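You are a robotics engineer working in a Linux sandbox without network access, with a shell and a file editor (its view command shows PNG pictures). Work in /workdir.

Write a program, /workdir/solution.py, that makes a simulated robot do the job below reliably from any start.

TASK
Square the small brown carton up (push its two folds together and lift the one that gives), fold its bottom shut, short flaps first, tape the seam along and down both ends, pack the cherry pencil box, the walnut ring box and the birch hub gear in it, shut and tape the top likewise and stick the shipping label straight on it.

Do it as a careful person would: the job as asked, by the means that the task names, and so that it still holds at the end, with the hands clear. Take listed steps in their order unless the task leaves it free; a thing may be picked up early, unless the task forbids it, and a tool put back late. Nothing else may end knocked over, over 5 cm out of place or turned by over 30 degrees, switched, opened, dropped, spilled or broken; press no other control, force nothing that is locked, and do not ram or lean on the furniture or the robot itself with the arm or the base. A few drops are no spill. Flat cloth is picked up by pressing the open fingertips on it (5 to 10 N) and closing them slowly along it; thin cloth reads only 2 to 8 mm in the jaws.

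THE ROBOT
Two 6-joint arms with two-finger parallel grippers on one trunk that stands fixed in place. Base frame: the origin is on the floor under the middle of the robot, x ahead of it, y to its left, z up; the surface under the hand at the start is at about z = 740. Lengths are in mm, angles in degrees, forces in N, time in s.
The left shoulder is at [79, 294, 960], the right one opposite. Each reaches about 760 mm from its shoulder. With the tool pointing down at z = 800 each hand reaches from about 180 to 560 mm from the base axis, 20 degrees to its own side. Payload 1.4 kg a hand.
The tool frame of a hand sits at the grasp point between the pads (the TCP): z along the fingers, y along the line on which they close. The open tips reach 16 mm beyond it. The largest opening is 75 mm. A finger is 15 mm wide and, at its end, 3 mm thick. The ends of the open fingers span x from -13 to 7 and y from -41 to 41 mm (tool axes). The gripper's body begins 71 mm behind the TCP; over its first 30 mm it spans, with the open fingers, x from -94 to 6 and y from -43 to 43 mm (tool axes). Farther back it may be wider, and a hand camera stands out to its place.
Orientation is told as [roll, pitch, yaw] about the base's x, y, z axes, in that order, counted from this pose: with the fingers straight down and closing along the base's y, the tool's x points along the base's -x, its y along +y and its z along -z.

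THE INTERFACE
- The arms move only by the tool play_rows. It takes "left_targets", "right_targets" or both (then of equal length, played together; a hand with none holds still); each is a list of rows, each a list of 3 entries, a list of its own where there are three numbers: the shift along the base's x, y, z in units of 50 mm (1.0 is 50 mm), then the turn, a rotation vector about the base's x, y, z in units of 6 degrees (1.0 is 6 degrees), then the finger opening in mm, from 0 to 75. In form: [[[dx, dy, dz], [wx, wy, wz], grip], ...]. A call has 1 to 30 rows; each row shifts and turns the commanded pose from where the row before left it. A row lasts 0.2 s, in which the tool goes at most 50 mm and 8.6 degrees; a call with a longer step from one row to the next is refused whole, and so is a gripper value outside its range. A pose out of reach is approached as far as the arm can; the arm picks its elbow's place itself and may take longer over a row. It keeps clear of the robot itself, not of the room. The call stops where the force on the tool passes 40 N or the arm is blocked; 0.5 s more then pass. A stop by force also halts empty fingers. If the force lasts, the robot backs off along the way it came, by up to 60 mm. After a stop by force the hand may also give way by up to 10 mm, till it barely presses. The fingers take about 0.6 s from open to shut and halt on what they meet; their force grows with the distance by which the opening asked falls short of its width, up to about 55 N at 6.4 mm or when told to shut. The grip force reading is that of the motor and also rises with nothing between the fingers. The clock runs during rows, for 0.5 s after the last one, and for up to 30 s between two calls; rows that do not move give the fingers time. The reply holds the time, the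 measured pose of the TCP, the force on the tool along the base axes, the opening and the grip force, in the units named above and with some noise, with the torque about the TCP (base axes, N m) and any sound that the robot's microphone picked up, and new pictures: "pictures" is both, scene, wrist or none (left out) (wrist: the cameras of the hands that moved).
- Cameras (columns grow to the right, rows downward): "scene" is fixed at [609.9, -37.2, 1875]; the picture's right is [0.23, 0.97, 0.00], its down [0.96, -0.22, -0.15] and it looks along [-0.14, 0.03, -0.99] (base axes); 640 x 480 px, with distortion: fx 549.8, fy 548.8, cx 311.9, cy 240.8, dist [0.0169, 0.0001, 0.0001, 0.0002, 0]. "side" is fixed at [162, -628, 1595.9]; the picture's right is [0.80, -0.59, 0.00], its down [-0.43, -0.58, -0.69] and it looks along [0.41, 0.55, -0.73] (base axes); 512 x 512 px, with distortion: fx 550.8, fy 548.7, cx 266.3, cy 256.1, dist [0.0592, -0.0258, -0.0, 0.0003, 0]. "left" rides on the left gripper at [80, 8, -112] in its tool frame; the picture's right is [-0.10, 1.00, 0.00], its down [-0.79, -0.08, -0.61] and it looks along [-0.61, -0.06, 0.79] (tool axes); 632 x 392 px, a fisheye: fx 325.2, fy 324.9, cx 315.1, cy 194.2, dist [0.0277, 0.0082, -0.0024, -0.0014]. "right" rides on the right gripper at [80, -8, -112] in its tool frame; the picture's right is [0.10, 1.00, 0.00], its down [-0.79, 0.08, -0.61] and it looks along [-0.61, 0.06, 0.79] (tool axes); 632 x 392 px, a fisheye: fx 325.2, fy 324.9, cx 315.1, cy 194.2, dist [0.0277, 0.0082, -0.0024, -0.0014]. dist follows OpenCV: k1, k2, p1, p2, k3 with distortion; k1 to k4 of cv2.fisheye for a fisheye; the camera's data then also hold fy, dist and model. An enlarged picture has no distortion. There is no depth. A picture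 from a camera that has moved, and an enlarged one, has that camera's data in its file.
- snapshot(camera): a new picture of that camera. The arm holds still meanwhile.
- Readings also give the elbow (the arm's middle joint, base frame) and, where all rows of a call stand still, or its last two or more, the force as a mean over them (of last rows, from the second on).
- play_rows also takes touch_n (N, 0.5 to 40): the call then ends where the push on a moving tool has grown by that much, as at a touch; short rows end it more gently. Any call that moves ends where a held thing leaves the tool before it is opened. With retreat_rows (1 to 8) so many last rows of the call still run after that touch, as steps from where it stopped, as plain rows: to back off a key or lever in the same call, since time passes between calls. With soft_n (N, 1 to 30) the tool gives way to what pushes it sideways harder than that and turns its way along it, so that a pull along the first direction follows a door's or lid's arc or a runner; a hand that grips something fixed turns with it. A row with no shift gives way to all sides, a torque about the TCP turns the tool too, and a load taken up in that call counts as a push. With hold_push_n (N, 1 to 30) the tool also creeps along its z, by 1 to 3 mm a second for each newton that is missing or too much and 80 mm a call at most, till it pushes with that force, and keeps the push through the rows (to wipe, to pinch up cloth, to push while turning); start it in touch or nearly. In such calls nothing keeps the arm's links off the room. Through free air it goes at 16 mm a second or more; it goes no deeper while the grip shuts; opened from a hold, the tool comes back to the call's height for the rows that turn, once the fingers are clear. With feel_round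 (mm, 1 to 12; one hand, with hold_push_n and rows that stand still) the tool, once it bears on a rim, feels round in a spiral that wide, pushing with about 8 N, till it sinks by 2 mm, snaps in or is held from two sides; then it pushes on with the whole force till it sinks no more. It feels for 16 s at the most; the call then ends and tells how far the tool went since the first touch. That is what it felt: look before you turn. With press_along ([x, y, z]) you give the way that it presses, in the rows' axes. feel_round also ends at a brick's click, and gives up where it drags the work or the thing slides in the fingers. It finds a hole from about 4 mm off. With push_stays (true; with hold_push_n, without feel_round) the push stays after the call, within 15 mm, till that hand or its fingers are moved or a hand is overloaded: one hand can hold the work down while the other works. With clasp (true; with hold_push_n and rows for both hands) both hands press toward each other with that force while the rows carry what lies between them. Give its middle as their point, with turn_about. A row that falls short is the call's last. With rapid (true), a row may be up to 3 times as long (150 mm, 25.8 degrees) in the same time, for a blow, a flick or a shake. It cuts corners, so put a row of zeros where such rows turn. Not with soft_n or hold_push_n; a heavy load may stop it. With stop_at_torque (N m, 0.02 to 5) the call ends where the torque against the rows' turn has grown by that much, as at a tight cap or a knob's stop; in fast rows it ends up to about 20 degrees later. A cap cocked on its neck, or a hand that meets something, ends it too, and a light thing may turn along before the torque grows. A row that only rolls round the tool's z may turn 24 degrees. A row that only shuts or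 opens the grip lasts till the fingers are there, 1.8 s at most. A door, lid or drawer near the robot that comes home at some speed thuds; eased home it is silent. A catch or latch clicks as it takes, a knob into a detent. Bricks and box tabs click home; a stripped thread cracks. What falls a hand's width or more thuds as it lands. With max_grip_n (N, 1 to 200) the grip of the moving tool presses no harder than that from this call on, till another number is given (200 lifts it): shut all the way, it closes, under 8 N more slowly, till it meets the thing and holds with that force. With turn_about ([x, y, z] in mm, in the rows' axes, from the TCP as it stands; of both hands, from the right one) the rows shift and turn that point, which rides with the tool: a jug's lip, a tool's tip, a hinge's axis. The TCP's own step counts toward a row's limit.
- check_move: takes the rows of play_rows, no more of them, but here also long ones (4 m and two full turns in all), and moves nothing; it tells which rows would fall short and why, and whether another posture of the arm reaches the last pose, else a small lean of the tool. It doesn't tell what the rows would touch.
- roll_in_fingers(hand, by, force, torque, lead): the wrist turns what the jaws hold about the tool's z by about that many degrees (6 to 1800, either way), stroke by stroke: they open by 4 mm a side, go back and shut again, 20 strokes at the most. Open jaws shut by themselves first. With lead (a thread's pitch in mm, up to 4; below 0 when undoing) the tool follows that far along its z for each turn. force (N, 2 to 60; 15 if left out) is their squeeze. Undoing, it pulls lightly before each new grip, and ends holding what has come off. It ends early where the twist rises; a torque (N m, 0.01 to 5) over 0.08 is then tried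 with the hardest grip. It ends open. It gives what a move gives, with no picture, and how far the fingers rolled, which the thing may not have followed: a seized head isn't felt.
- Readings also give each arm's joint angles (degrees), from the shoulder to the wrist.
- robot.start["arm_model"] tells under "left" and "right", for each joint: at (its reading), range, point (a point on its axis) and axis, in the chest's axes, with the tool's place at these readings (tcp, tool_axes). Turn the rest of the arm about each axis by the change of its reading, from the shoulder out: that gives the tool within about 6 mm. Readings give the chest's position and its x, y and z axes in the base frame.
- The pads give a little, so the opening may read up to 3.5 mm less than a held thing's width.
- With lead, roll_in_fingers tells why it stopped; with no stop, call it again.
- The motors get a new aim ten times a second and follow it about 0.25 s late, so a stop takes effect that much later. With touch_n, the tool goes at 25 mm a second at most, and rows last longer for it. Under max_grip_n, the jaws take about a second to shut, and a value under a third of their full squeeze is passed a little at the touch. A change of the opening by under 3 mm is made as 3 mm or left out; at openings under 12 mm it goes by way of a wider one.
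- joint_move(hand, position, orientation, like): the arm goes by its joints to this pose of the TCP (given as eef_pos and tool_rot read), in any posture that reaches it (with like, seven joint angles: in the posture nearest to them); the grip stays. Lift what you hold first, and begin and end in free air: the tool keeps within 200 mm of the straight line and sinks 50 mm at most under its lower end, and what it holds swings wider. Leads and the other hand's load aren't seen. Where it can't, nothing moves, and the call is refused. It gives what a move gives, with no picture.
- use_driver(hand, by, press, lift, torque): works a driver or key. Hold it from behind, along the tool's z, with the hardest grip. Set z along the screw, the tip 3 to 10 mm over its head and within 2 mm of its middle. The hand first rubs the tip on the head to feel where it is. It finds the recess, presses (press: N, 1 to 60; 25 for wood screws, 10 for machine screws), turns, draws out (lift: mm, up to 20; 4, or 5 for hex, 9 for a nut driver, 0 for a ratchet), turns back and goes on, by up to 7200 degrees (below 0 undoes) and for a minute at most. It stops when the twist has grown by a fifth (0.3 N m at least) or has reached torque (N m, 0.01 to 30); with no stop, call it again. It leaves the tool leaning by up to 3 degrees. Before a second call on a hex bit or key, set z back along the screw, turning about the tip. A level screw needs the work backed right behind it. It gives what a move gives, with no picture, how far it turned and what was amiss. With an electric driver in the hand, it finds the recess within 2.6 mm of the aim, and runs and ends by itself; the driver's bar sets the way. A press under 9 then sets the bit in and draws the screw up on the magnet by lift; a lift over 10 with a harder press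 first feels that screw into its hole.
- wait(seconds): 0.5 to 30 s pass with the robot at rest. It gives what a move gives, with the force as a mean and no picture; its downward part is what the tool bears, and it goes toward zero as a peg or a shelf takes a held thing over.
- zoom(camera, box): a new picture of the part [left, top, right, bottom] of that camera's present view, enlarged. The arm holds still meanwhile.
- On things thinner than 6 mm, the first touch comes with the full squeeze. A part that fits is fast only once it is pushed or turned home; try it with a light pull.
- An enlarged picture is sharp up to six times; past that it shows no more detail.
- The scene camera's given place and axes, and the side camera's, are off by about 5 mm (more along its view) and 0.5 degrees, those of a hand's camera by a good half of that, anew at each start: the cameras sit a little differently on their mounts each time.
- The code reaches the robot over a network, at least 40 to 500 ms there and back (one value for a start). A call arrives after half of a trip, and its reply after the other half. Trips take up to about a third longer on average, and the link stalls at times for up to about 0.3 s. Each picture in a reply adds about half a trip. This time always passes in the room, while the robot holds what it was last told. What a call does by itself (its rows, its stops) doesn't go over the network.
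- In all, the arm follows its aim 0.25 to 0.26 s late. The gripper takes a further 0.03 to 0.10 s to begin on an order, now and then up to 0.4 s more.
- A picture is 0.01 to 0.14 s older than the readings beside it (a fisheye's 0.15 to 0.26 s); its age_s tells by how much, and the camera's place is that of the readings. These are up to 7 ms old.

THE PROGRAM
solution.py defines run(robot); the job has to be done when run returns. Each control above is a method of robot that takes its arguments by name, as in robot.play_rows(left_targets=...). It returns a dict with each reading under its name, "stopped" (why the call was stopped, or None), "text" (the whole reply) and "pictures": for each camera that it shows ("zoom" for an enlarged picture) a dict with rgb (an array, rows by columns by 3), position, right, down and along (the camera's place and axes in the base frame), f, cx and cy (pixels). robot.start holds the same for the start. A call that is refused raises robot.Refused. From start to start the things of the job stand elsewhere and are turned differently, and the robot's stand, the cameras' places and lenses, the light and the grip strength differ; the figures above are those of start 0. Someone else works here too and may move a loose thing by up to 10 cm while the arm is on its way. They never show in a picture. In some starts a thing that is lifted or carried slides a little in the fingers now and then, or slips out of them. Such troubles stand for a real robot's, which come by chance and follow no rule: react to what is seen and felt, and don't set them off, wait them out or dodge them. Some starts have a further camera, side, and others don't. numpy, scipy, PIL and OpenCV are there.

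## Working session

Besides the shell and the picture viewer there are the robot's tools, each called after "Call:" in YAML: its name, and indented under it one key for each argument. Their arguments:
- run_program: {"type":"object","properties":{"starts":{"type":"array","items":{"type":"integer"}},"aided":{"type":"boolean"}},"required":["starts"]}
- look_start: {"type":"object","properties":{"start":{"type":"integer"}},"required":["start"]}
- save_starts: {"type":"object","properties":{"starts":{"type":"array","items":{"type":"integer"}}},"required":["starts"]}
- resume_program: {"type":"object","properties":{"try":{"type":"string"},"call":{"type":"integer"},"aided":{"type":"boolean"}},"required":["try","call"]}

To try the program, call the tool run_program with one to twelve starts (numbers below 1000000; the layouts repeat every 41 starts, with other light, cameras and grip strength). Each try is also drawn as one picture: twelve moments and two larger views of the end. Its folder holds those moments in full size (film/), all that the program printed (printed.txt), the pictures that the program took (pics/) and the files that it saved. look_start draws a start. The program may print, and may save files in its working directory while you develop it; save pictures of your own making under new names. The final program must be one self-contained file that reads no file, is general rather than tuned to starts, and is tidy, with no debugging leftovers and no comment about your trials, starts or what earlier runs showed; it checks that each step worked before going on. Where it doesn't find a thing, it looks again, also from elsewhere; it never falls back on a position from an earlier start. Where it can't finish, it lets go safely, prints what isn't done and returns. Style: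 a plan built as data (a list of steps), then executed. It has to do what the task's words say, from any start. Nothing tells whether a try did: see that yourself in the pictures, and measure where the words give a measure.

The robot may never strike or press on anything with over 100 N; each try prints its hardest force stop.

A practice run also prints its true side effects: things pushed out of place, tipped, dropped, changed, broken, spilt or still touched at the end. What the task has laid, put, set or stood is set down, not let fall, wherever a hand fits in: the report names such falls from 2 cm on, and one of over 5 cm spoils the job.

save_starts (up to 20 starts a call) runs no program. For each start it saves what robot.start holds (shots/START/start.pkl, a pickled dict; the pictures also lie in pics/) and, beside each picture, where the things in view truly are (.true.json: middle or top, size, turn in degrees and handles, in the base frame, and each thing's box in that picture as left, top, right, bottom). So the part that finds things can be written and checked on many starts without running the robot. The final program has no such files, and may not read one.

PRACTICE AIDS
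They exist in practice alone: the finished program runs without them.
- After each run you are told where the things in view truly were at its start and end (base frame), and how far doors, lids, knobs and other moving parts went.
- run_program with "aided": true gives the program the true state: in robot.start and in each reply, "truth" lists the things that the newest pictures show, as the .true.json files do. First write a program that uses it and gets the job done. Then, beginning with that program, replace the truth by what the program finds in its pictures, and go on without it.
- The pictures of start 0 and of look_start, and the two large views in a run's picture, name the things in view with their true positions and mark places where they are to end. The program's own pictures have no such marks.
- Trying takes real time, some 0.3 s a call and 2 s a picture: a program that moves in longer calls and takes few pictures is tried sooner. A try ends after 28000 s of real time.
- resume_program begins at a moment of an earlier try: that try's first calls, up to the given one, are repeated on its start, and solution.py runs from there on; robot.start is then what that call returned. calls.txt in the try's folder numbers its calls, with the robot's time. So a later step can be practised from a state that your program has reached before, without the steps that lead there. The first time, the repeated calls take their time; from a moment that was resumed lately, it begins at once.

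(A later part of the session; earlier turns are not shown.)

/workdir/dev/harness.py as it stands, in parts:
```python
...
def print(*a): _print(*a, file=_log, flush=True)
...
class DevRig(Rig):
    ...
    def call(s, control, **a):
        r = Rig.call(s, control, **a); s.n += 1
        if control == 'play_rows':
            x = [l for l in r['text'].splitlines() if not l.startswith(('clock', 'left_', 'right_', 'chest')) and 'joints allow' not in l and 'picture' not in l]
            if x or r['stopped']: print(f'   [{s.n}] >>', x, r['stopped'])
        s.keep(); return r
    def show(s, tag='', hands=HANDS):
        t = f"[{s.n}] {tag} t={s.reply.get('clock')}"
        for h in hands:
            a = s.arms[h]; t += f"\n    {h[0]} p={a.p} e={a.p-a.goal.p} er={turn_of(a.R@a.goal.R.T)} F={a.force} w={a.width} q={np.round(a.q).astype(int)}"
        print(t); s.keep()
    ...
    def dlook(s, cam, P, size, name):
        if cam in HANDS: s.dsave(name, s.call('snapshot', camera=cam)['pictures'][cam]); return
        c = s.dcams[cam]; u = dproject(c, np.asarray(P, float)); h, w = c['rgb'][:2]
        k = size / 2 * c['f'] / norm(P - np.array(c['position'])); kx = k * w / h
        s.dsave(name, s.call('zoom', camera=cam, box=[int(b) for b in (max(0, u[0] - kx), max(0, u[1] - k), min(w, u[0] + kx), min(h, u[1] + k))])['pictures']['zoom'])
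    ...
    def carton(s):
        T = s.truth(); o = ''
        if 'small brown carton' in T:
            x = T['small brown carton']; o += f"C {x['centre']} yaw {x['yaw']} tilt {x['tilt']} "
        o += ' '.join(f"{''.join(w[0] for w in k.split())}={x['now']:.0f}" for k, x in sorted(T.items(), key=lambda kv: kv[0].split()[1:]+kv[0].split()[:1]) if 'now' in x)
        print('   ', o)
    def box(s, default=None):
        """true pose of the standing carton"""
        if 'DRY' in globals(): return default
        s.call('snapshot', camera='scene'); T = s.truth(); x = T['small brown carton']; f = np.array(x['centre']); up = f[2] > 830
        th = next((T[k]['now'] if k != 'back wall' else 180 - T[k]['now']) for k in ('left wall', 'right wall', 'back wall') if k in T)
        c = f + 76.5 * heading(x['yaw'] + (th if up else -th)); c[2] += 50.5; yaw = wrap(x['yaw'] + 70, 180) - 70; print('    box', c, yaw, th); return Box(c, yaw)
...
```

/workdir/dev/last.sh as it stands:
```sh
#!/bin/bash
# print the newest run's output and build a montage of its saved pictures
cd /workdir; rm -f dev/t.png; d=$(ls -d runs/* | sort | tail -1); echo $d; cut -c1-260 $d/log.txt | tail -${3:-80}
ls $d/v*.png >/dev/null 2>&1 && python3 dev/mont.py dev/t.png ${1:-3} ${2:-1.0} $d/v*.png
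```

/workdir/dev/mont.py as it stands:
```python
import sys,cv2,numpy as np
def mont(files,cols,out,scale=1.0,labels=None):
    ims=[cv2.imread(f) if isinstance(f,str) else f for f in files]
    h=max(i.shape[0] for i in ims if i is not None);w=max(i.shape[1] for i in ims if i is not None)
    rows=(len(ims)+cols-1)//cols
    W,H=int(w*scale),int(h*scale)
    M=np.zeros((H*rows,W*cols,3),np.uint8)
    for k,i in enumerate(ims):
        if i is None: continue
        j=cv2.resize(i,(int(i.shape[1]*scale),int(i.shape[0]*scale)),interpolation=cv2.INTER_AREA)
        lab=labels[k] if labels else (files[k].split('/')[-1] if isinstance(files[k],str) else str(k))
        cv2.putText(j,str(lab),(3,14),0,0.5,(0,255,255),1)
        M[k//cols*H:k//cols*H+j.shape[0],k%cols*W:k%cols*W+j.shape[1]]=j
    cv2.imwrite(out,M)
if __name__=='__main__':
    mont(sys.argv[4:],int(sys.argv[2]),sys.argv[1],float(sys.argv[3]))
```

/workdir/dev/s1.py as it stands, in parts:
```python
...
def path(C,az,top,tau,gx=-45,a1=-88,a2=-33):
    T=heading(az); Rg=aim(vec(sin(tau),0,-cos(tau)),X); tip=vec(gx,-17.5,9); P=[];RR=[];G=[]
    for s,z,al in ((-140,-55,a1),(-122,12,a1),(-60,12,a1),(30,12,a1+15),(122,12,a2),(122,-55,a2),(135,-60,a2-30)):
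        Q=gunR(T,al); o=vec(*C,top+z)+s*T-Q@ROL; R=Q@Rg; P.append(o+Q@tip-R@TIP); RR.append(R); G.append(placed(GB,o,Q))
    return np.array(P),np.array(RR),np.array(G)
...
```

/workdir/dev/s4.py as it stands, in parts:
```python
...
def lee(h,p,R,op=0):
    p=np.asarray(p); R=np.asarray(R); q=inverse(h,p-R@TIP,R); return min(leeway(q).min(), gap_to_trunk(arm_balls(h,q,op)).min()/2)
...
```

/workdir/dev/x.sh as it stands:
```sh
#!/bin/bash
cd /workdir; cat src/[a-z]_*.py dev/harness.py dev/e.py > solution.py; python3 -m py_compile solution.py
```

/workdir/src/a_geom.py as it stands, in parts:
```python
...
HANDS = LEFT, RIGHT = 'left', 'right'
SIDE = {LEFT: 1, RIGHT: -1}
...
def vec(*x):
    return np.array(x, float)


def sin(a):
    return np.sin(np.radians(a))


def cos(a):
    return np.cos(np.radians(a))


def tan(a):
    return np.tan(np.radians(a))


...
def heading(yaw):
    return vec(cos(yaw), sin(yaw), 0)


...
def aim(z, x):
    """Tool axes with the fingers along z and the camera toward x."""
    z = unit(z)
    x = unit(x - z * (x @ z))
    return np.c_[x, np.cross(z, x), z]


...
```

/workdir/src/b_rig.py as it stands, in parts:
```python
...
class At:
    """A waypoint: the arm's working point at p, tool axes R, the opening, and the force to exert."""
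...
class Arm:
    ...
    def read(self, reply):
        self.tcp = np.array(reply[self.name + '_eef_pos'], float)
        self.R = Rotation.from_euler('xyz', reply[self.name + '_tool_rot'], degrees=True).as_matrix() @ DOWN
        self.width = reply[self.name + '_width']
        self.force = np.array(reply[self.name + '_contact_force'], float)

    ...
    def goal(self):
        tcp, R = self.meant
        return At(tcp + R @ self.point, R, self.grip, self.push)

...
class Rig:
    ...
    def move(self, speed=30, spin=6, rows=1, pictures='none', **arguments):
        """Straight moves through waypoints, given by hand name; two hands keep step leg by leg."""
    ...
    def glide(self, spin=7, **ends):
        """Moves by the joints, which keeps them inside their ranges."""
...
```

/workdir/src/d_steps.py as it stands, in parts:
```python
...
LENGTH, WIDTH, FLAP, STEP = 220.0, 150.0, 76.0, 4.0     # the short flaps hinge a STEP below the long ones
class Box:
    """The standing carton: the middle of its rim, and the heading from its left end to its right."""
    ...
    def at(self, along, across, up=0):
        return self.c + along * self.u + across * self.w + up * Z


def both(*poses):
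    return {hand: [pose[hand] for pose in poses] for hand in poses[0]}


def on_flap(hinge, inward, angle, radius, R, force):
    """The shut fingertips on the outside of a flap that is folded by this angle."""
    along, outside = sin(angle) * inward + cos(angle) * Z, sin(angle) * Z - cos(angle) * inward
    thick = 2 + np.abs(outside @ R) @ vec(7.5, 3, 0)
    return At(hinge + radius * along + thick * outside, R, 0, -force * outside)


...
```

View /workdir/dev/t.png

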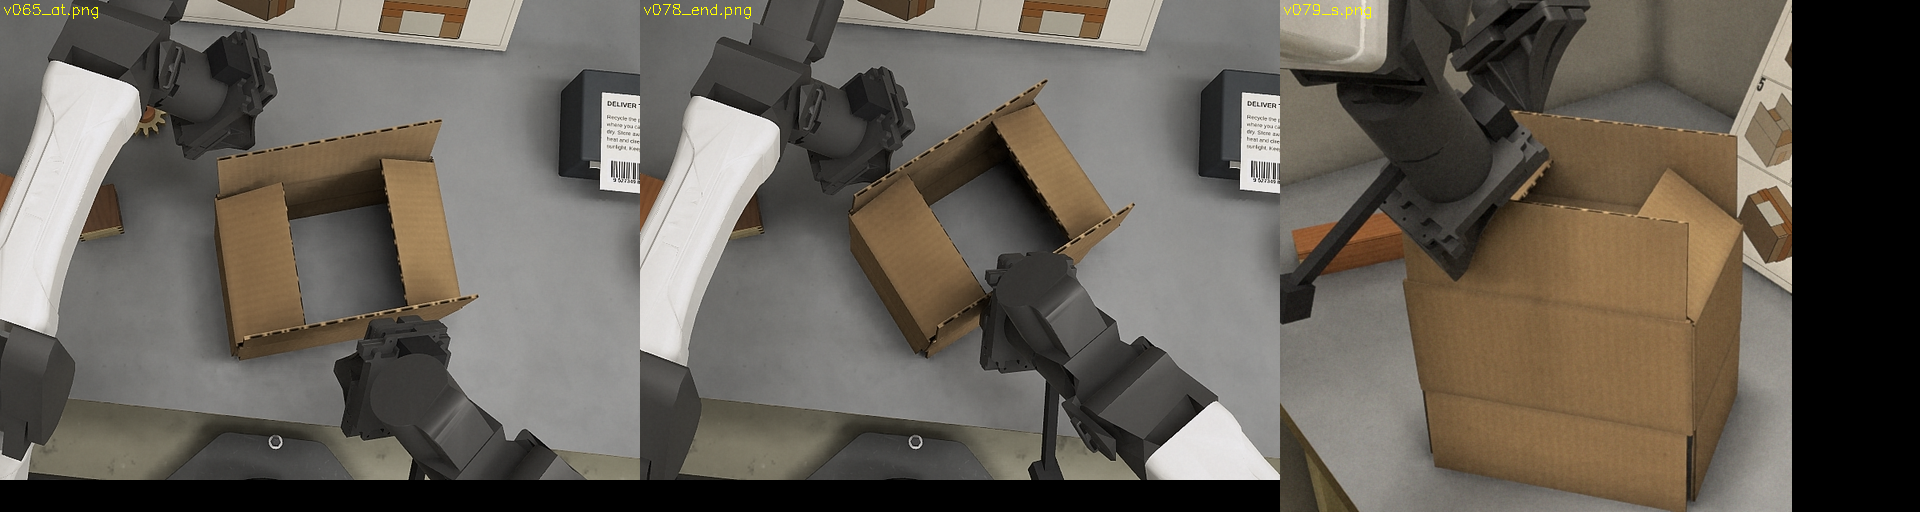

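```bash
cd /workdir
python3 - <<'EOF'
s=open('src/d_steps.py').read()
s=s[:s.index('def on_flap')]+'''def on_flap(hinge, inward, angle, radius, R, force, grip=0):
    """The fingertips on the outside of a flap that is folded by this angle."""
    along, outside = sin(angle) * inward + cos(angle) * Z, sin(angle) * Z - cos(angle) * inward
    thick = 2 + np.abs(outside @ R) @ vec(7.5, 3, 0)
    return At(hinge + radius * along + thick * outside, R, grip, -force * outside)


def on_short_flap(box, hand, angle, force=0, radius=None, across=0, tilt=None, grip=0):
    inward = SIDE[hand] * box.u
    lean = np.interp(angle, (0, 60, 90, 120, 150), (25, 35, 35, 28, 15))
    tilt = np.interp(angle, (0, 45, 120), (24, 15, 5)) if tilt is None else tilt
    return on_flap(box.at(0, across, -STEP) - LENGTH / 2 * inward, inward, angle,
                   radius or np.interp(angle, (30, 90), (68, 62)),
                   aim(tan(lean) * inward + tan(tilt) * box.w - Z, -inward), force, grip)


def astride(box, angle, force=0, radius=None):
    return {hand: on_short_flap(box, hand, angle, force, radius, -WIDTH / 2 - 1.5, 0, 30) for hand in HANDS}


def on_near_flap(box, angle, force=0, radius=66):
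    return on_flap(box.at(30, -WIDTH / 2 - 2), box.w, angle, radius, aim(box.w - tan(20) * box.u - Z, -box.w), force)


def pinching_far_flap(box, angle=0, back=0, grip=None, force=0):
    along = cos(angle) * Z - sin(angle) * box.w
    R = aim(box.u - along, -box.u)
    return At(box.at(-40, WIDTH / 2 + 1.5) + 44 * along - back * R[:, 2], R, grip, -force * Z)


def on_left_flap(box, back=0, grip=None):
    R = aim(tan(25) * box.w - Z, -box.w)
    return At(box.at(-LENGTH / 2 - 1.5, 0, FLAP - STEP - 30) - back * R[:, 2], R, grip)
'''
open('src/d_steps.py','w').write(s)
EOF
cat > dev/e.py <<'EOF'
def exp(robot):
    b = DevRig(robot,('034_start22',51)); L,R_=b.left,b.right
    def see(n): b.dlook('scene',vec(420,10,913),480,n); b.carton()
    def st(n): 
        b.show(n)
        if 'DRY' not in globals(): b.call('snapshot',camera='scene'); b.carton()
    B=Box(vec(424.1,27.7,916.5),-69)
    b.glide(**astride(B,-20,0,105)); b.move(15,**both(astride(B,-25,0,75),astride(B,-10))); see('at')
    b.move(8,**both(*[astride(B,a,f) for a,f in ((0,.5),(10,3),(20,4.2))])); st('20')
    b.move(8,**both(*[astride(B,a,f) for a,f in ((30,4.2),(40,4.2))])); st('40')
    b.move(8,**both(*[astride(B,a,f) for a,f in ((50,4.2),(62,4.2))])); b.show('62'); see('62')
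    b.move(15,**both(astride(B,30),astride(B,10,0,105))); 
    B=b.box(B); b.mem['B']=B
    sh=lambda a,f=0,r=None,ar=None:{LEFT:on_short_flap(B,LEFT,a,f,r),RIGHT:on_short_flap(B,RIGHT,min(a,92),f,r,-np.interp(a,(45,90),(0,20)))}
    b.move(**sh(10,0,105)); b.move(15,**sh(15)); 
    b.move(8,**both(*[sh(a,f) for a,f in ((35,.5),(50,2.5),(65,4),(80,4),(92,4))])); st('92')
    b.move(8,**both(*[sh(a,f) for a,f in ((110,4),(130,4),(150,4))])); b.show('150'); see('150')
    b.move(10,**both(*[sh(a,f) for a,f in ((130,3),(110,2.5),(92,2.5))])); b.move(15,left=[on_short_flap(B,LEFT,60),on_short_flap(B,LEFT,15,0,110)]); see('rel')
EOF
dev/x.sh; python3 dev/dry.py
```

```text
line 8: l n=8 lee=17(J4) trunk=125 table=267 dq=12 | r n=8 lee=-6(J4) trunk=141 table=261 dq=11 | arms=211
line 8: l n=5 lee=25(J4) trunk=128 table=236 dq=2 | r n=5 lee=-3(J4) trunk=145 table=236 dq=4 | arms=173
line 9: l n=6 lee=30(J4) trunk=129 table=238 dq=1 | r n=6 lee=4(J4) trunk=144 table=238 dq=1 | arms=110
line 10: l n=4 lee=37(J4) trunk=130 table=226 dq=2 | r n=4 lee=8(J4) trunk=144 table=226 dq=2 | arms=76
line 11: l n=4 lee=45(J4) trunk=131 table=204 dq=2 | r n=4 lee=14(J4) trunk=144 table=204 dq=2 | arms=55
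line 12: l n=7 lee=24(J4) trunk=130 table=214 dq=5 | r n=7 lee=-4(J4) trunk=144 table=214 dq=4 | arms=67
line 15: l n=4 lee=27(J4) trunk=130 table=276 dq=4 | r n=4 lee=3(J4) trunk=142 table=276 dq=8 | arms=111
line 15: l n=3 lee=42(J4) trunk=130 table=239 dq=3 | r n=3 lee=28(J4) trunk=142 table=239 dq=3 | arms=112
line 16: l n=15 lee=48(J4) trunk=130 table=176 dq=1 | r n=15 lee=29(J4) trunk=142 table=176 dq=1 | arms=40
line 17: l n=9 lee=46(J4) trunk=136 table=123 dq=2 | r n=9 lee=33(J4) trunk=147 table=176 dq=0 | arms=34
line 18: l n=8 lee=48(J4) trunk=135 table=128 dq=2 | r n=8 lee=33(J4) trunk=147 table=176 dq=0 | arms=34
line 18: l n=9 lee=38(J4) trunk=131 table=186 dq=3 | arms=43
```

```bash
cd /workdir; python3 - <<'EOF'
s=open('src/d_steps.py').read()
s=s.replace('''    return {hand: on_short_flap(box, hand, angle, force, radius, -WIDTH / 2 - 1.5, 0, 30) for hand in HANDS}
''','''    tilts = {LEFT: 0, RIGHT: np.interp(angle, (0, 60), (16, 8))}
    return {hand: on_short_flap(box, hand, angle, force, radius, tilt / 5 - WIDTH / 2 - 1.5, tilt, 30)
            for hand, tilt in tilts.items()}
''').replace("(24, 15, 5)","(28, 18, 5)")
open('src/d_steps.py','w').write(s)
EOF
dev/x.sh; python3 dev/dry.py | head -8
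```

```text
line 8: l n=8 lee=17(J4) trunk=125 table=267 dq=12 | r n=8 lee=18(J4) trunk=136 table=262 dq=11 | arms=210
line 8: l n=5 lee=25(J4) trunk=128 table=236 dq=2 | r n=5 lee=21(J4) trunk=135 table=231 dq=3 | arms=173
line 9: l n=6 lee=30(J4) trunk=129 table=238 dq=1 | r n=6 lee=26(J4) trunk=135 table=234 dq=1 | arms=111
line 10: l n=4 lee=37(J4) trunk=130 table=226 dq=2 | r n=4 lee=26(J4) trunk=137 table=223 dq=1 | arms=77
line 11: l n=4 lee=45(J4) trunk=131 table=204 dq=2 | r n=4 lee=28(J4) trunk=138 table=202 dq=1 | arms=56
line 12: l n=7 lee=24(J4) trunk=130 table=214 dq=5 | r n=7 lee=19(J4) trunk=136 table=212 dq=2 | arms=68
line 15: l n=5 lee=27(J4) trunk=129 table=275 dq=4 | r n=5 lee=21(J4) trunk=137 table=275 dq=3 | arms=109
line 15: l n=3 lee=44(J4) trunk=129 table=238 dq=3 | r n=3 lee=33(J6) trunk=139 table=238 dq=3 | arms=110
```

Call:
resume_program:
  try: "034_start22"
  call: 51
  aided: true

```text
start 22: the program ran to its end; ended at 112 s after 20 calls; force stops 0; side effects: order carton right bottom is still touched; picture: runs/037_start22/film.png
truly, at the start (base frame, mm): small brown carton middle [445.0, 52.0, 742.0], turned -90.0 degrees; cherry pencil box middle [417.0, 385.0, 757.0], turned -13.0 degrees; small brown carton inside top [400.0, 52.0, 818.0], turned -90.0 degrees; walnut ring box middle [461.0, 268.0, 760.0], turned 17.0 degrees; birch hub gear middle [591.0, 228.0, 754.0], turned -50.0 degrees; shipping label middle [590.0, -333.0, 815.0], turned -90.0 degrees; small brown carton back bottom flap middle [356.0, -98.0, 751.0], turned to 0.0 degrees (shut 90.0, open 0.0); small brown carton right bottom flap middle [360.0, -133.0, 744.0], turned to -0.0 degrees (shut 90.0, open 0.0); small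 brown carton front bottom flap middle [356.0, 52.0, 742.0], turned to 0.0 degrees (shut 90.0, open 0.0); small brown carton back wall middle [445.0, -98.0, 751.0], turned to 178.0 degrees (shut 90.0, open 0.0); small brown carton left bottom flap middle [360.0, 87.0, 748.0], turned to 0.0 degrees (shut 90.0, open 0.0); small brown carton right wall middle [445.0, -133.0, 744.0], turned to 2.0 degrees (shut 90.0, open 0.0); small brown carton left wall middle [445.0, 87.0, 748.0], turned to 2.0 degrees (shut 90.0, open 0.0); small brown carton back top flap middle [534.0, -98.0, 751.0], turned to 0.0 degrees (shut 90.0, open 0.0); small brown carton right top flap middle [530.0, -133.0, 744.0], turned to -0.0 degrees (shut 90.0, open 0.0); small brown carton front top flap middle [534.0, 52.0, 742.0], turned to 0.0 degrees (shut 90.0, open 0.0)
truly, at the end (base frame, mm): small brown carton middle [371.0, -66.0, 866.0], turned -69.0 degrees; cherry pencil box middle [417.0, 385.0, 757.0], turned -13.0 degrees; small brown carton inside top [443.0, -38.0, 911.0], turned -69.0 degrees; walnut ring box middle [461.0, 268.0, 760.0], turned 17.0 degrees; birch hub gear middle [591.0, 228.0, 754.0], turned -50.0 degrees; shipping label middle [590.0, -333.0, 815.0], turned -90.0 degrees; small brown carton right bottom flap middle [468.0, -105.0, 911.0], turned to 92.8 degrees (shut 90.0, open 0.0); small brown carton right wall middle [483.0, -141.0, 866.0], turned to 91.3 degrees (shut 90.0, open 0.0); small brown carton front bottom flap middle [370.0, -66.0, 955.0], turned to -1.4 degrees (shut 90.0, open 0.0); small brown carton left bottom flap middle [417.0, 33.0, 913.0], turned to 90.9 degrees (shut 90.0, open 0.0); small brown carton back bottom flap middle [518.0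, -5.0, 955.0], turned to -8.0 degrees (shut 90.0, open 0.0); small brown carton back wall middle [513.0, -7.0, 866.0], turned to 88.7 degrees (shut 90.0, open 0.0); small brown carton left wall middle [402.0, 68.0, 866.0], turned to 91.3 degrees (shut 90.0, open 0.0); small brown carton right top flap middle [482.0, -140.0, 782.0], turned to 0.4 degrees (shut 90.0, open 0.0); small brown carton front top flap middle [373.0, -65.0, 778.0], turned to 2.5 degrees (shut 90.0, open 0.0); small brown carton back top flap middle [513.0, -7.0, 778.0], turned to 0.1 degrees (shut 90.0, open 0.0)
truly, parts that move: small brown carton back bottom flap turns from 90 (shut) to 0 (open) degrees: 0 at the start, -8 to 0 on the way, -8 at the end; small brown carton right bottom flap turns from 90 (shut) to 0 (open) degrees: -0 at the start, -0 to 93.8 on the way, 92.8 at the end; small brown carton front bottom flap turns from 90 (shut) to 0 (open) degrees: 0 at the start, -1.7 to 0.8 on the way, -1.4 at the end; small brown carton back wall turns from 90 (shut) to 0 (open) degrees: 178 at the start, 86.8 to 178 on the way, 88.7 at the end; small brown carton left bottom flap turns from 90 (shut) to 0 (open) degrees: 0 at the start, -0.9 to 166.7 on the way, 90.9 at the end; small brown carton right wall turns from 90 (shut) to 0 (open) degrees: 2 at the start, 2 to 93.2 on the way, 91.3 at the end; small brown carton left wall turns from 90 (shut) to 0 (open) degrees: 2 at the start, 2 to 93.2 on the way, 91.3 at the end; small brown carton back top flap turns from 90 (shut) to 0 (open) degrees: 0 at the start, 0 to 0.9 on the way, 0.1 at the end
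```

```bash
cd /workdir; dev/last.sh 4 0.6
```

```text
runs/037_start22
    C [352.0, 2.0, 866.0] yaw -69.0 tilt 90 bbf=-8 fbf=0 lbf=2 rbf=0 ftf=0 ltf=-1 rtf=1 bw=91 lw=89 rw=89
[55] 20 t=89.5
    l p=[323.7  85.9 978.7] e=[ 4.4 -1.5 -0.1] er=[-0.4 -0.2  0.4] F=[-0.8  4.3  2.2] w=29.8 q=[ 34  -2 105  53  74 -31]
    r p=[385.2 -85.4 975.5] e=[-3.5  0.8 -3.4] er=[-0.1  1.1  0.3] F=[-3.  -5.5 -1. ] w=30.1 q=[ 27  11  91  62  64 -84]
    C [355.0, -1.0, 867.0] yaw -67.0 tilt 90 bbf=-8 fbf=-2 lbf=9 rbf=4 ftf=0 ltf=-1 rtf=1 bw=105 lw=75 rw=75
[57] 40 t=91.4
    l p=[334.   56.7 967.6] e=[ 6.5 -9.2  1. ] er=[-1.7 -0.8 -0.7] F=[0.8 1.6 3.1] w=29.4 q=[ 36  -1 108  46  73 -29]
    r p=[370.7 -56.9 961.7] e=[-9.3  8.  -5.3] er=[1.  2.3 1.8] F=[ 0.5 -1.6  2.3] w=30.1 q=[ 28  14  91  60  60 -82]
    C [366.0, -36.0, 866.0] yaw -67.0 tilt 90 bbf=-8 fbf=0 lbf=3 rbf=1 ftf=0 ltf=-1 rtf=1 bw=104 lw=76 rw=76
[59] 62 t=93.5
    l p=[331.8  50.2 937. ] e=[-1.4 -0.6 -8.5] er=[0.8 1.3 0.1] F=[0.4 2.3 3.1] w=29.4 q=[ 36   0 113  36  72 -28]
    r p=[366.  -49.1 935.7] e=[ -7.6   0.7 -10.1] er=[-1.   2.3  0.7] F=[-0.2 -0.8  2.8] w=30.1 q=[ 29  16  93  57  57 -80]
    C [369.0, -48.0, 866.0] yaw -67.0 tilt 90 bbf=-8 fbf=1 lbf=2 rbf=1 ftf=0 ltf=-1 rtf=1 bw=104 lw=76 rw=76
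    box [444.2 -34.2 916.5] -66.0 76.4
[65] 92 t=103.5
    l p=[432.1  -2.5 922.7] e=[  7.3 -11.9   5.5] er=[-2.1 -1.9 -0.9] F=[ 0.2 -2.1  4.3] w=0.0 q=[ 38  19  99  28  82 -29]
    r p=[446.5 -82.3 916.8] e=[ 1.   3.7 -0.4] er=[ 1.  -0.5  0.9] F=[0.3 0.8 4.4] w=0.0 q=[ 20  30  80  63  55 -95]
    C [372.0, -66.0, 866.0] yaw -70.0 tilt 90 bbf=-8 fbf=-2 lbf=100 rbf=93 ftf=3 ltf=-1 rtf=0 bw=92 lw=88 rw=88
[67] 150 t=106.4
    l p=[414.2  30.1 864.7] e=[-1.2 -0.4  1.2] er=[-0.3  0.4  0.1] F=[-1.5  0.   1.6] w=0.0 q=[ 39  34  83  47  87 -28]
    r p=[446.1 -84.6 916.8] e=[ 0.7  1.4 -0.4] er=[ 0.6 -0.3  0.5] F=[2.1 1.9 3.2] w=0.0 q=[ 20  30  80  63  55 -95]
    C [373.0, -65.0, 866.0] yaw -70.0 tilt 90 bbf=-8 fbf=-2 lbf=167 rbf=94 btf=0 ftf=3 ltf=-1 bw=90 lw=90 rw=90
    C [371.0, -66.0, 866.0] yaw -69.0 tilt 90 bbf=-8 fbf=-1 lbf=91 rbf=93 btf=0 ftf=2 ltf=-1 rtf=0 bw=89 lw=91 rw=91
```

View /workdir/dev/t.png

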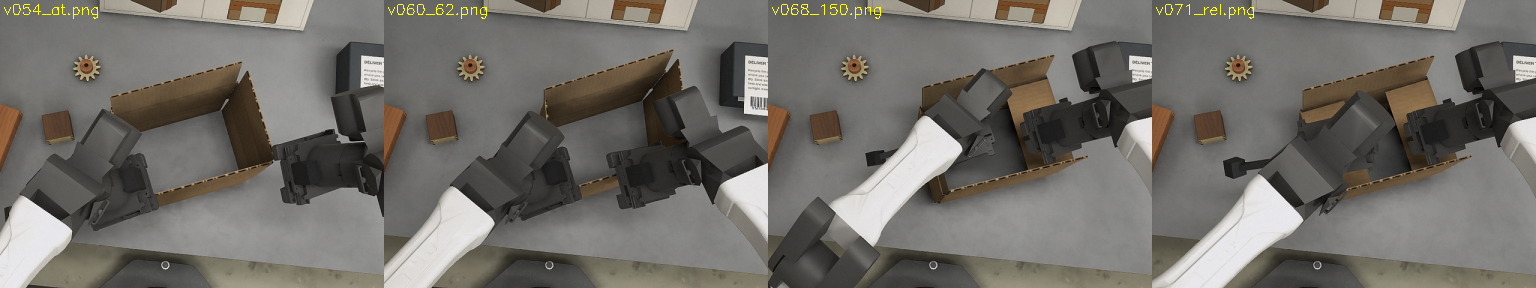

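```bash
cd /workdir
python3 - <<'EOF'
s=open('src/d_steps.py').read()
s=s[:s.index('def on_short_flap')]+'''def on_short_flap(box, hand, angle, force=0, radius=None):
    inward = SIDE[hand] * box.u
    lean = np.interp(angle, (0, 60, 90, 120, 150), (25, 32, 32, 26, 15))
    if hand == LEFT:
        across, tilt = np.interp(angle, (35, 90, 120), (-45, -10, 0)), 4
    else:
        across, tilt = np.interp(angle, (45, 90), (0, -15)), np.interp(angle, (0, 45, 90), (28, 18, 10))
    return on_flap(box.at(0, across, -STEP) - LENGTH / 2 * inward, inward, angle,
                   radius or np.interp(angle, (30, 90), (68, 62)),
                   aim(tan(lean) * inward + tan(tilt) * box.w - Z, -inward), force)


def on_near_flap(box, angle, force=0, radius=68):
    R = aim(tan(np.interp(angle, (0, 90), (25, 35))) * box.w - tan(35) * box.u - Z, -box.w)
    return on_flap(box.at(35, -WIDTH / 2 - 2), box.w, angle, radius, R, force)


def pinching(box, hand, angle=0, back=0, grip=None, force=0):
    """The right hand on the near long flap or the left on the far one, which is folded by this angle."""
    s = SIDE[hand]
    along = cos(angle) * Z - sin(angle) * s * box.w
    R = aim(s * box.u - along, -s * box.u)
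    return At(box.at(-40 * s, s * (WIDTH / 2 + 1.5)) + 46 * along - back * R[:, 2], R, grip, -force * Z)


def braced(hand, path):
    """The path of one hand, while the other, which holds the carton, pushes back."""
    other = LEFT if hand == RIGHT else RIGHT
    return {hand: path, other: [At(push=at.push * vec(-1, -1, 0)) for at in path]}
'''
open('src/d_steps.py','w').write(s)
EOF
cat > dev/e.py <<'EOF'
def exp(robot):
    b = DevRig(robot,('029_start22',42)); L,R_=b.left,b.right
    def see(n): b.dlook('scene',vec(420,10,913),480,n); b.carton()
    def st(n): 
        b.show(n)
        if 'DRY' not in globals(): b.call('snapshot',camera='scene'); b.carton()
    B=Box(vec(412,0,917),-106)
    b.move(**{h:At(b.arms[h].goal.p-SIDE[h]*vec(35,70)[int(h==RIGHT)]*heading(-70)+170*Z) for h in HANDS})
    b.glide(right=pinching(B,RIGHT,0,65,50)); b.move(15,right=pinching(B,RIGHT)); b.move(rows=4,right=At(grip=0))
    B2=Box(vec(420,15,919),-70)
    b.move(15,4,right=pinching(B2,RIGHT)); B2.c[2]=917; b.move(right=pinching(B2,RIGHT,force=2))
    B=b.box(B2); b.mem['B']=B
    sh=lambda *a: on_short_flap(B,LEFT,*a)
    b.glide(left=sh(-20,0,105)); b.move(15,left=[sh(-25,0,75),sh(-10)])
    b.move(8,**braced(LEFT,[sh(a,f) for a,f in ((0,.5),(10,3),(20,4.3))])); st('20')
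    b.move(8,**braced(LEFT,[sh(a,4.3) for a in (35,50)])); st('50')
    b.move(8,**braced(LEFT,[sh(a,4.3) for a in (70,90,110,130,148)])); b.show('150'); see('150')
    b.move(12,**braced(LEFT,[sh(a,f) for a,f in ((130,3),(110,1.5),(85,0),(50,0))])); b.move(left=sh(20,0,130))
    b.glide(left=pinching(B,LEFT,0,65,50)); b.move(15,left=pinching(B,LEFT)); b.move(rows=4,left=At(grip=0)); b.show('pinch')
    b.move(rows=3,right=At(grip=30,push=0*Z)); b.move(right=pinching(B,RIGHT,0,65)); 
    sh=lambda *a: on_short_flap(B,RIGHT,*a)
    b.glide(right=sh(-20,0,105)); b.move(15,right=[sh(-25,0,75),sh(-10)]); see('at')
    b.move(8,**braced(RIGHT,[sh(a,f) for a,f in ((0,.5),(10,3),(20,4.3),(35,4.3))])); st('35')
    b.move(8,**braced(RIGHT,[sh(a,4.3) for a in (50,70,92)])); b.show('92'); see('92')
    b.move(8,4,left=[pinching(B,LEFT,a,force=4) for a in (10,20,30)]); b.show('30'); see('30')
    b.move(8,4,left=[pinching(B,LEFT,a,force=4) for a in (45,60,72)]); b.show('72'); see('72')
EOF
dev/x.sh; python3 dev/dry.py
```

```text
line 8: l n=7 lee=32(J3) trunk=62 table=125 dq=7 | r n=7 lee=37(J4) trunk=140 table=125 dq=7 | arms=311
line 9: r n=7 lee=39(J4) trunk=127 table=267 dq=5 | arms=202
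line 9: r n=5 lee=50(J4) trunk=128 table=221 dq=3 | arms=159
line 9: r n=4 lee=59(J3) trunk=130 table=221 dq=0 | arms=167
line 11: r n=10 lee=19(J4) trunk=131 table=221 dq=6 | arms=170
line 11: r n=1 lee=20(J4) trunk=142 table=221 dq=0 | arms=207
line 14: l n=7 lee=25(J4) trunk=95 table=265 dq=10 | arms=147
line 14: l n=5 lee=27(J4) trunk=129 table=236 dq=2 | arms=119
line 15: l n=6 lee=32(J4) trunk=130 table=239 dq=1 | r n=6 lee=20(J4) trunk=142 table=221 dq=0 | arms=86
line 16: l n=6 lee=37(J4) trunk=132 table=217 dq=2 | r n=6 lee=20(J4) trunk=142 table=221 dq=0 | arms=61
line 17: l n=16 lee=45(J4) trunk=134 table=125 dq=1 | r n=16 lee=20(J4) trunk=142 table=221 dq=0 | arms=56
line 18: l n=11 lee=45(J4) trunk=134 table=132 dq=2 | r n=11 lee=20(J4) trunk=142 table=221 dq=0 | arms=57
line 18: l n=3 lee=22(J4) trunk=133 table=244 dq=8 | arms=64
line 19: l n=6 lee=25(J4) trunk=135 table=267 dq=4 | arms=85
line 19: l n=5 lee=39(J4) trunk=139 table=221 dq=3 | arms=109
line 19: l n=4 lee=49(J4) trunk=142 table=221 dq=0 | arms=118
line 20: r n=3 lee=20(J4) trunk=142 table=221 dq=0 | arms=116
line 20: r n=3 lee=1(J4) trunk=142 table=237 dq=6 | arms=126
line 22: r n=5 lee=8(J4) trunk=137 table=257 dq=7 | arms=161
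line 22: r n=5 lee=26(J6) trunk=136 table=235 dq=3 | arms=144
line 23: l n=9 lee=49(J4) trunk=142 table=221 dq=0 | r n=9 lee=30(J6) trunk=136 table=230 dq=2 | arms=98
line 24: l n=9 lee=49(J4) trunk=142 table=221 dq=0 | r n=9 lee=35(J4) trunk=141 table=176 dq=1 | arms=82
line 25: l n=9 lee=53(J4) trunk=130 table=214 dq=4 | arms=51
line 26: l n=12 lee=25(J3) trunk=86 table=171 dq=6 | arms=47
```

```bash
cd /workdir; sed -i 's/R = aim(s \* box.u - along, -s \* box.u)/R = aim(tan(50) * s * box.u - along, -s * box.u)/' src/d_steps.py; dev/x.sh; python3 dev/dry.py | cut -c1-60 | grep -E "lee=(-|[0-9]\()"
```

```text
line 20: r n=3 lee=0(J4) trunk=142 table=235 dq=7 | arms=143
line 22: r n=5 lee=7(J4) trunk=137 table=252 dq=7 | arms=177
```

Call:
resume_program:
  try: "029_start22"
  call: 42
  aided: true

```text
start 22: the program ran to its end; ended at 122 s after 33 calls; force stops 0; side effects: order carton right bottom is still touched; order carton front bottom is still touched; order carton left bottom is still touched; order carton back bottom is still touched; picture: runs/038_start22/film.png
truly, at the start (base frame, mm): small brown carton middle [445.0, 52.0, 742.0], turned -90.0 degrees; cherry pencil box middle [417.0, 385.0, 757.0], turned -13.0 degrees; small brown carton inside top [400.0, 52.0, 818.0], turned -90.0 degrees; walnut ring box middle [461.0, 268.0, 760.0], turned 17.0 degrees; birch hub gear middle [591.0, 228.0, 754.0], turned -50.0 degrees; shipping label middle [590.0, -333.0, 815.0], turned -90.0 degrees; small brown carton back bottom flap middle [356.0, -98.0, 751.0], turned to 0.0 degrees (shut 90.0, open 0.0); small brown carton right bottom flap middle [360.0, -133.0, 744.0], turned to -0.0 degrees (shut 90.0, open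 0.0); small brown carton front bottom flap middle [356.0, 52.0, 742.0], turned to 0.0 degrees (shut 90.0, open 0.0); small brown carton back wall middle [445.0, -98.0, 751.0], turned to 178.0 degrees (shut 90.0, open 0.0); small brown carton left bottom flap middle [360.0, 87.0, 748.0], turned to 0.0 degrees (shut 90.0, open 0.0); small brown carton right wall middle [445.0, -133.0, 744.0], turned to 2.0 degrees (shut 90.0, open 0.0); small brown carton left wall middle [445.0, 87.0, 748.0], turned to 2.0 degrees (shut 90.0, open 0.0); small brown carton back top flap middle [534.0, -98.0, 751.0], turned to 0.0 degrees (shut 90.0, open 0.0); small brown carton right top flap middle [530.0, -133.0, 744.0], turned to -0.0 degrees (shut 90.0, open 0.0); small brown carton front top flap middle [534.0, 52.0, 742.0], turned to 0.0 degrees (shut 90.0, open 0.0)
truly, at the end (base frame, mm): small brown carton middle [495.0, -23.0, 818.0], turned -75.0 degrees; cherry pencil box middle [417.0, 385.0, 757.0], turned -13.0 degrees; small brown carton inside top [489.0, 1.0, 903.0], turned -75.0 degrees; walnut ring box middle [461.0, 268.0, 760.0], turned 17.0 degrees; birch hub gear middle [591.0, 228.0, 754.0], turned -50.0 degrees; shipping label middle [590.0, -333.0, 815.0], turned -90.0 degrees; small brown carton left bottom flap middle [438.0, 56.0, 893.0], turned to -31.2 degrees (shut 90.0, open 0.0); small brown carton back bottom flap middle [497.0, -97.0, 986.0], turned to -21.3 degrees (shut 90.0, open 0.0); small brown carton front bottom flap middle [437.0, -21.0, 877.0], turned to 41.6 degrees (shut 90.0, open 0.0); small brown carton right bottom flap middle [483.0, -169.0, 945.0], turned to 0.8 degrees (shut 90.0, open 0.0); small brown carton left wall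 middle [504.0, 46.0, 846.0], turned to 40.0 degrees (shut 90.0, open 0.0); small brown carton back wall middle [566.0, -94.0, 932.0], turned to 140.0 degrees (shut 90.0, open 0.0); small brown carton right wall middle [557.0, -163.0, 904.0], turned to 40.0 degrees (shut 90.0, open 0.0); small brown carton left top flap middle [578.0, 60.0, 809.0], turned to -11.8 degrees (shut 90.0, open 0.0); small brown carton back top flap middle [643.0, -87.0, 888.0], turned to 1.1 degrees (shut 90.0, open 0.0); small brown carton front top flap middle [575.0, -13.0, 782.0], turned to 12.5 degrees (shut 90.0, open 0.0)
truly, parts that move: small brown carton back bottom flap turns from 90 (shut) to 0 (open) degrees: 0 at the start, -21.3 to 0 on the way, -21.3 at the end; small brown carton right bottom flap turns from 90 (shut) to 0 (open) degrees: -0 at the start, -0 to 0.8 on the way, 0.8 at the end; small brown carton front bottom flap turns from 90 (shut) to 0 (open) degrees: 0 at the start, -2.4 to 41.6 on the way, 41.6 at the end; small brown carton back wall turns from 90 (shut) to 0 (open) degrees: 178 at the start, 86.8 to 178 on the way, 140 at the end; small brown carton left bottom flap turns from 90 (shut) to 0 (open) degrees: 0 at the start, -31.2 to 1.5 on the way, -31.2 at the end; small brown carton right wall turns from 90 (shut) to 0 (open) degrees: 2 at the start, 2 to 93.2 on the way, 40 at the end; small brown carton left wall turns from 90 (shut) to 0 (open) degrees: 2 at the start, 2 to 93.2 on the way, 40 at the end; small brown carton back top flap turns from 90 (shut) to 0 (open) degrees: 0 at the start, 0 to 1.1 on the way, 1.1 at the end
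```

```bash
cd /workdir; dev/last.sh 3 0.6
```

```text
runs/038_start22
    box [421.5 -13.  919.5] -72.0 73.5
[52] 20 t=87.0
    l p=[349.3  75.5 979.9] e=[-0.5 13.5 -1.9] er=[1.9 0.9 1.1] F=[-4.6 11.1  1.9] w=0.0 q=[ 37   6  97  53  78 -33]
    r p=[365.7 -55.1 959.9] e=[ 3.9 -6.3 -3.1] er=[-1.3 -0.3 -0.6] F=[ 5.  -6.4 -1.1] w=2.5 q=[ 23  21  88  68  40 -85]
    C [349.0, -21.0, 867.0] yaw -73.0 tilt 90 bbf=-8 fbf=3 lbf=1 rbf=0 ftf=0 ltf=-1 rtf=1 bw=114 lw=66 rw=66
[54] 50 t=89.2
    l p=[349.5  74.9 973.3] e=[-19.2  40.3  12.8] er=[5.9 2.6 2.3] F=[-6.4 14.3 21. ] w=0.0 q=[ 37  10  98  44  76 -32]
    r p=[366.2 -55.3 958.7] e=[ 4.4 -6.6 -4.3] er=[-1.3 -0.7 -0.5] F=[ 7.2 -6.8  1.1] w=2.5 q=[ 23  21  88  68  40 -85]
    C [350.0, -21.0, 866.0] yaw -73.0 tilt 90 bbf=-8 fbf=3 lbf=2 rbf=0 ftf=-0 ltf=-1 rtf=1 bw=114 lw=66 rw=66
[56] 150 t=93.5
    l p=[395.7  64.2 888.1] e=[-4.4 11.4 20.2] er=[-0.3  1.7  1.1] F=[-3.2  6.5 12. ] w=0.0 q=[ 37  28  92  45  84 -35]
    r p=[365.6 -61.  958.9] e=[  3.8 -12.3  -4.1] er=[-2.7 -0.7 -0.7] F=[-0.6 -0.8 -3.3] w=2.5 q=[ 23  21  88  68  40 -85]
    C [349.0, -26.0, 867.0] yaw -73.0 tilt 91 bbf=-8 fbf=2 lbf=-1 rbf=0 btf=1 ftf=-1 ltf=-1 bw=152 lw=28 rw=28
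[62] pinch t=103.4
    l p=[484.1  48.1 967.5] e=[ 2.2 -0.5  2. ] er=[ 0.  -0.1  0.4] F=[ 4.2 -0.5  1.6] w=0.0 q=[ 20  22  89  33  53 -39]
    r p=[362.2 -54.7 960.6] e=[ 0.4 -6.  -2.4] er=[-2.  -0.1 -0.4] F=[ 1.8 -0.7  0.4] w=2.5 q=[ 23  21  88  68  40 -85]
    C [524.0, -116.0, 877.0] yaw -87.0 tilt 60 bbf=-8 fbf=2 lbf=-1 rbf=0 ftf=2 ltf=-1 rtf=0 bw=113 lw=67 rw=67
[68] 35 t=112.7
    l p=[491.5  40.6 974.9] e=[ 9.6 -8.1  9.4] er=[-2.  -3.  -0.9] F=[ 4.7 -0.5 -0.2] w=0.0 q=[ 20  22  89  33  53 -39]
    r p=[453.8 -76.2 987.5] e=[ 8.8  9.4 13.2] er=[ 2.2 -3.3  1.2] F=[-4.7 -4.1  1.5] w=2.8 q=[ 24  16  89  53  65 -84]
    C [502.0, -47.0, 870.0] yaw -82.0 tilt 59 bbf=-8 fbf=8 lbf=-3 rbf=0 ftf=6 ltf=-1 rtf=0 bw=130 lw=50 rw=50
[70] 92 t=115.6
    l p=[484.1  53.9 963.9] e=[ 2.2  5.2 -1.6] er=[1.  0.1 0.9] F=[2.7 0.1 0.1] w=0.0 q=[ 20  22  89  33  53 -39]
    r p=[444.  -53.5 937.8] e=[22.   9.6 17.9] er=[ 3.8 -5.6  1.3] F=[-1.8 -4.1  6.8] w=3.4 q=[ 26  23  89  53  60 -81]
    C [497.0, -8.0, 833.0] yaw -80.0 tilt 41 bbf=-8 fbf=32 lbf=-19 rbf=0 ftf=8 ltf=-3 rtf=0 bw=132 lw=48 rw=48
[72] 30 t=118.5
    l p=[463.9  62.5 945.9] e=[  3.9  20.9 -13.5] er=[2.4 2.3 3.8] F=[5.3 2.5 3.1] w=0.0 q=[ 31   6 119   0  75 -48]
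    r p=[440.3 -57.  926.1] e=[18.3  6.1  6.2] er=[ 2.1 -4.3  1.2] F=[-1.1 -2.3  4.6] w=3.4 q=[ 26  23  89  53  60 -81]
    C [493.0, -12.0, 824.0] yaw -78.0 tilt 35 bbf=-10 fbf=40 lbf=-27 rbf=0 btf=1 ftf=8 ltf=-3 bw=134 lw=46 rw=46
[74] 72 t=122.0
    l p=[459.   56.7 963.5] e=[18.8 21.6 29.8] er=[-4.2 -4.3  6.6] F=[ 1.   6.6 11.2] w=0.0 q=[ 44  16 148 -62 100 -74]
    r p=[442.3 -66.1 919.1] e=[20.4 -3.  -0.8] er=[-0.5 -4.9  1.3] F=[-1.8 -5.6  1.8] w=3.7 q=[ 26  23  89  53  60 -81]
    C [495.0, -23.0, 818.0] yaw -75.0 tilt 34 bbf=-21 fbf=42 lbf=-31 rbf=1 btf=1 ftf=12 ltf=-12 bw=140 lw=40 rw=40
```

View /workdir/dev/t.png

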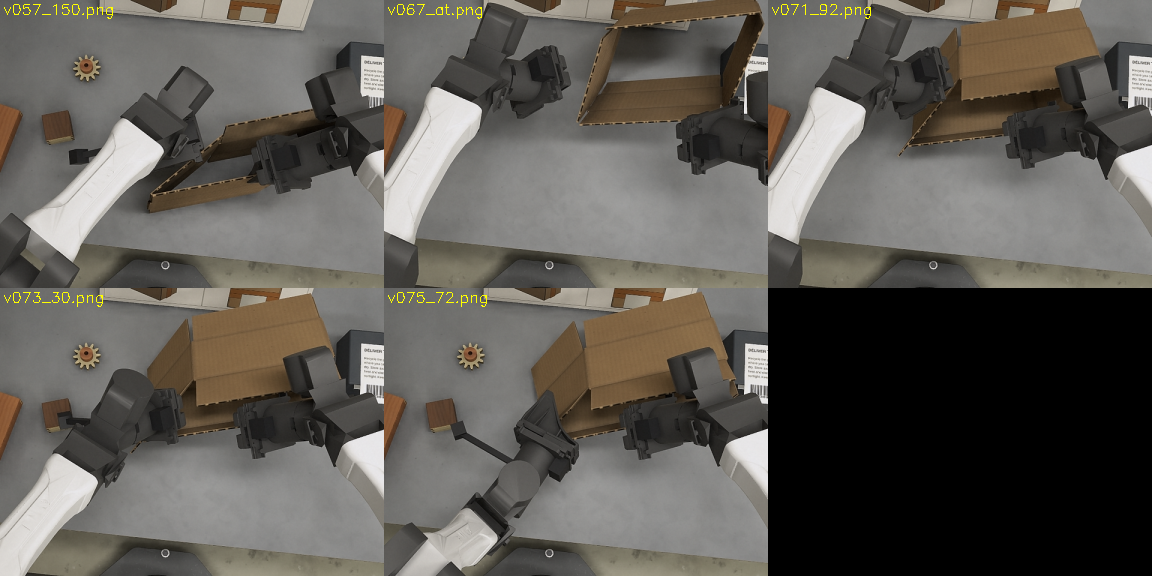

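```bash
cd /workdir
cat > dev/s5.py <<'EOF'
import sys; sys.path.insert(0,'/workdir/dev')
from s4 import *
def bend(h,C,yaw,mu,w0=10,end=52):
    u=heading(yaw); w=np.cross(Z,u); n=SIDE[h]*u; P=[];RR=[]
    for H in (913,840):
      for phi,back in ((0,55),(0,0),(end/2,0),(end,0),(end/2,50)):
        al=cos(phi)*Z+sin(phi)*n; R=aim(tan(mu)*w-al,-w); P.append(vec(*C,H)-111.5*n+w0*w+44*al-back*R[:,2]); RR.append(R)
    return lee(h,P,RR)
for h in HANDS:
  for yaw in (-105,-95,-85,-75,-65):
    print(h,yaw,' | '.join(' '.join('%3.0f'%bend(h,(cx,10),yaw,mu) for mu in (20,30,40,50)) for cx in (380,410,440)))
EOF
python3 dev/s5.py
```

```text
left -105  -3  20  27  26 |  -4  22  28  28 | -10  24  29  30
left -95 -21  -1  20  22 | -31   0  24  23 | -35  -1  26  24
left -85 -42 -19  -3  15 | -47 -23  -1  21 | -52 -32   0  21
left -75 -53 -38 -22 -10 | -59 -46 -24  -7 | -65 -51 -34  -5
left -65 -61 -54 -40 -29 | -68 -59 -50 -32 | -75 -65 -54 -42
right -105 -60 -49 -30 -16 | -65 -53 -40 -15 | -72 -58 -42 -15
right -95 -49 -29  -9   9 | -54 -37  -8  14 | -59 -40  -9  20
right -85 -36  -7  14  22 | -39  -8  18  22 | -42 -14  21  23
right -75 -10  14  27  25 | -17  16  28  27 | -22  17  29  29
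right -65  10  31  30  33 |  10  32  32  35 |   5  31  34  38
```

```bash
cd /workdir; python3 - <<'EOF'
s=open('src/d_steps.py').read()
s=s.replace('''    if hand == LEFT:
        across, tilt = np.interp(angle, (35, 90, 120), (-45, -10, 0)), 4
''','''    if hand == LEFT:
        across, tilt = 0, np.interp(angle, (0, 45, 120), (20, 12, 4))
''')
s+='''

def pinching_left_flap(box, angle=0, back=0, grip=None, force=0):
    along = cos(angle) * Z + sin(angle) * box.u
    R = aim(tan(30) * box.w - along, -box.w)
    return At(box.at(-LENGTH / 2 - 1.5, 10, -STEP) + 46 * along - back * R[:, 2], R, grip, -force * Z)
'''
open('src/d_steps.py','w').write(s)
EOF
cat > dev/e.py <<'EOF'
def exp(robot):
    b = DevRig(robot,('029_start22',42)); L,R_=b.left,b.right
    def see(n): b.dlook('scene',vec(420,10,913),480,n); b.carton()
    def st(n): 
        b.show(n)
        if 'DRY' not in globals(): b.call('snapshot',camera='scene'); b.carton()
    B=Box(vec(412,0,917),-106); P=pinching_left_flap
    b.move(**{h:At(b.arms[h].goal.p-SIDE[h]*vec(35,90)[int(h==RIGHT)]*heading(-70)+170*Z) for h in HANDS})
    b.glide(left=P(B,0,55,50)); b.move(15,left=P(B)); b.move(rows=4,left=At(grip=0))
    b.move(8,4,left=[P(B,a,force=2) for a in (10,25,40,54)]); b.show('bent'); see('bent')
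    b.move(8,6,left=[P(B,a,force=1) for a in (40,27)])
    B2=Box(vec(420,15,917),-74)
    b.move(15,4,left=P(B2,27)); st('carried')
    B=b.box(B2); b.mem['B']=B
    sh=lambda *a: on_short_flap(B,RIGHT,*a)
    b.glide(right=sh(-20,0,105)); b.move(15,right=[sh(-25,0,75),sh(-10)])
    b.move(8,**braced(RIGHT,[sh(a,f) for a,f in ((0,.5),(10,3),(20,4.3),(33,4.3),(45,4.3))])); b.show('45'); see('45')
    b.move(12,**braced(RIGHT,[sh(25,1),sh(10)]))
    b.move(rows=3,left=At(grip=20)); b.move(left=P(B2,27,55)); see('free')
EOF
dev/x.sh; python3 dev/dry.py
```

```text
line 8: l n=7 lee=32(J3) trunk=62 table=125 dq=7 | r n=7 lee=35(J4) trunk=140 table=125 dq=8 | arms=314
line 9: l n=6 lee=34(J4) trunk=126 table=266 dq=5 | arms=288
line 9: l n=4 lee=37(J4) trunk=137 table=218 dq=2 | arms=282
line 9: l n=4 lee=44(J4) trunk=139 table=218 dq=0 | arms=284
line 10: l n=15 lee=19(J4) trunk=140 table=195 dq=4 | arms=164
line 11: l n=6 lee=23(J4) trunk=146 table=199 dq=4 | arms=174
line 13: l n=8 lee=2(J4) trunk=147 table=212 dq=5 | arms=212
line 16: r n=6 lee=31(J6) trunk=135 table=265 dq=11 | arms=67
line 16: r n=5 lee=31(J6) trunk=135 table=235 dq=3 | arms=51
line 17: l n=11 lee=2(J4) trunk=154 table=212 dq=0 | r n=11 lee=35(J6) trunk=135 table=222 dq=2 | arms=8
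line 18: l n=5 lee=2(J4) trunk=154 table=212 dq=0 | r n=5 lee=37(J6) trunk=136 table=227 dq=2 | arms=10
line 19: l n=3 lee=2(J4) trunk=154 table=207 dq=0 | arms=30
line 19: l n=2 lee=-16(J4) trunk=156 table=228 dq=12 | arms=29
```

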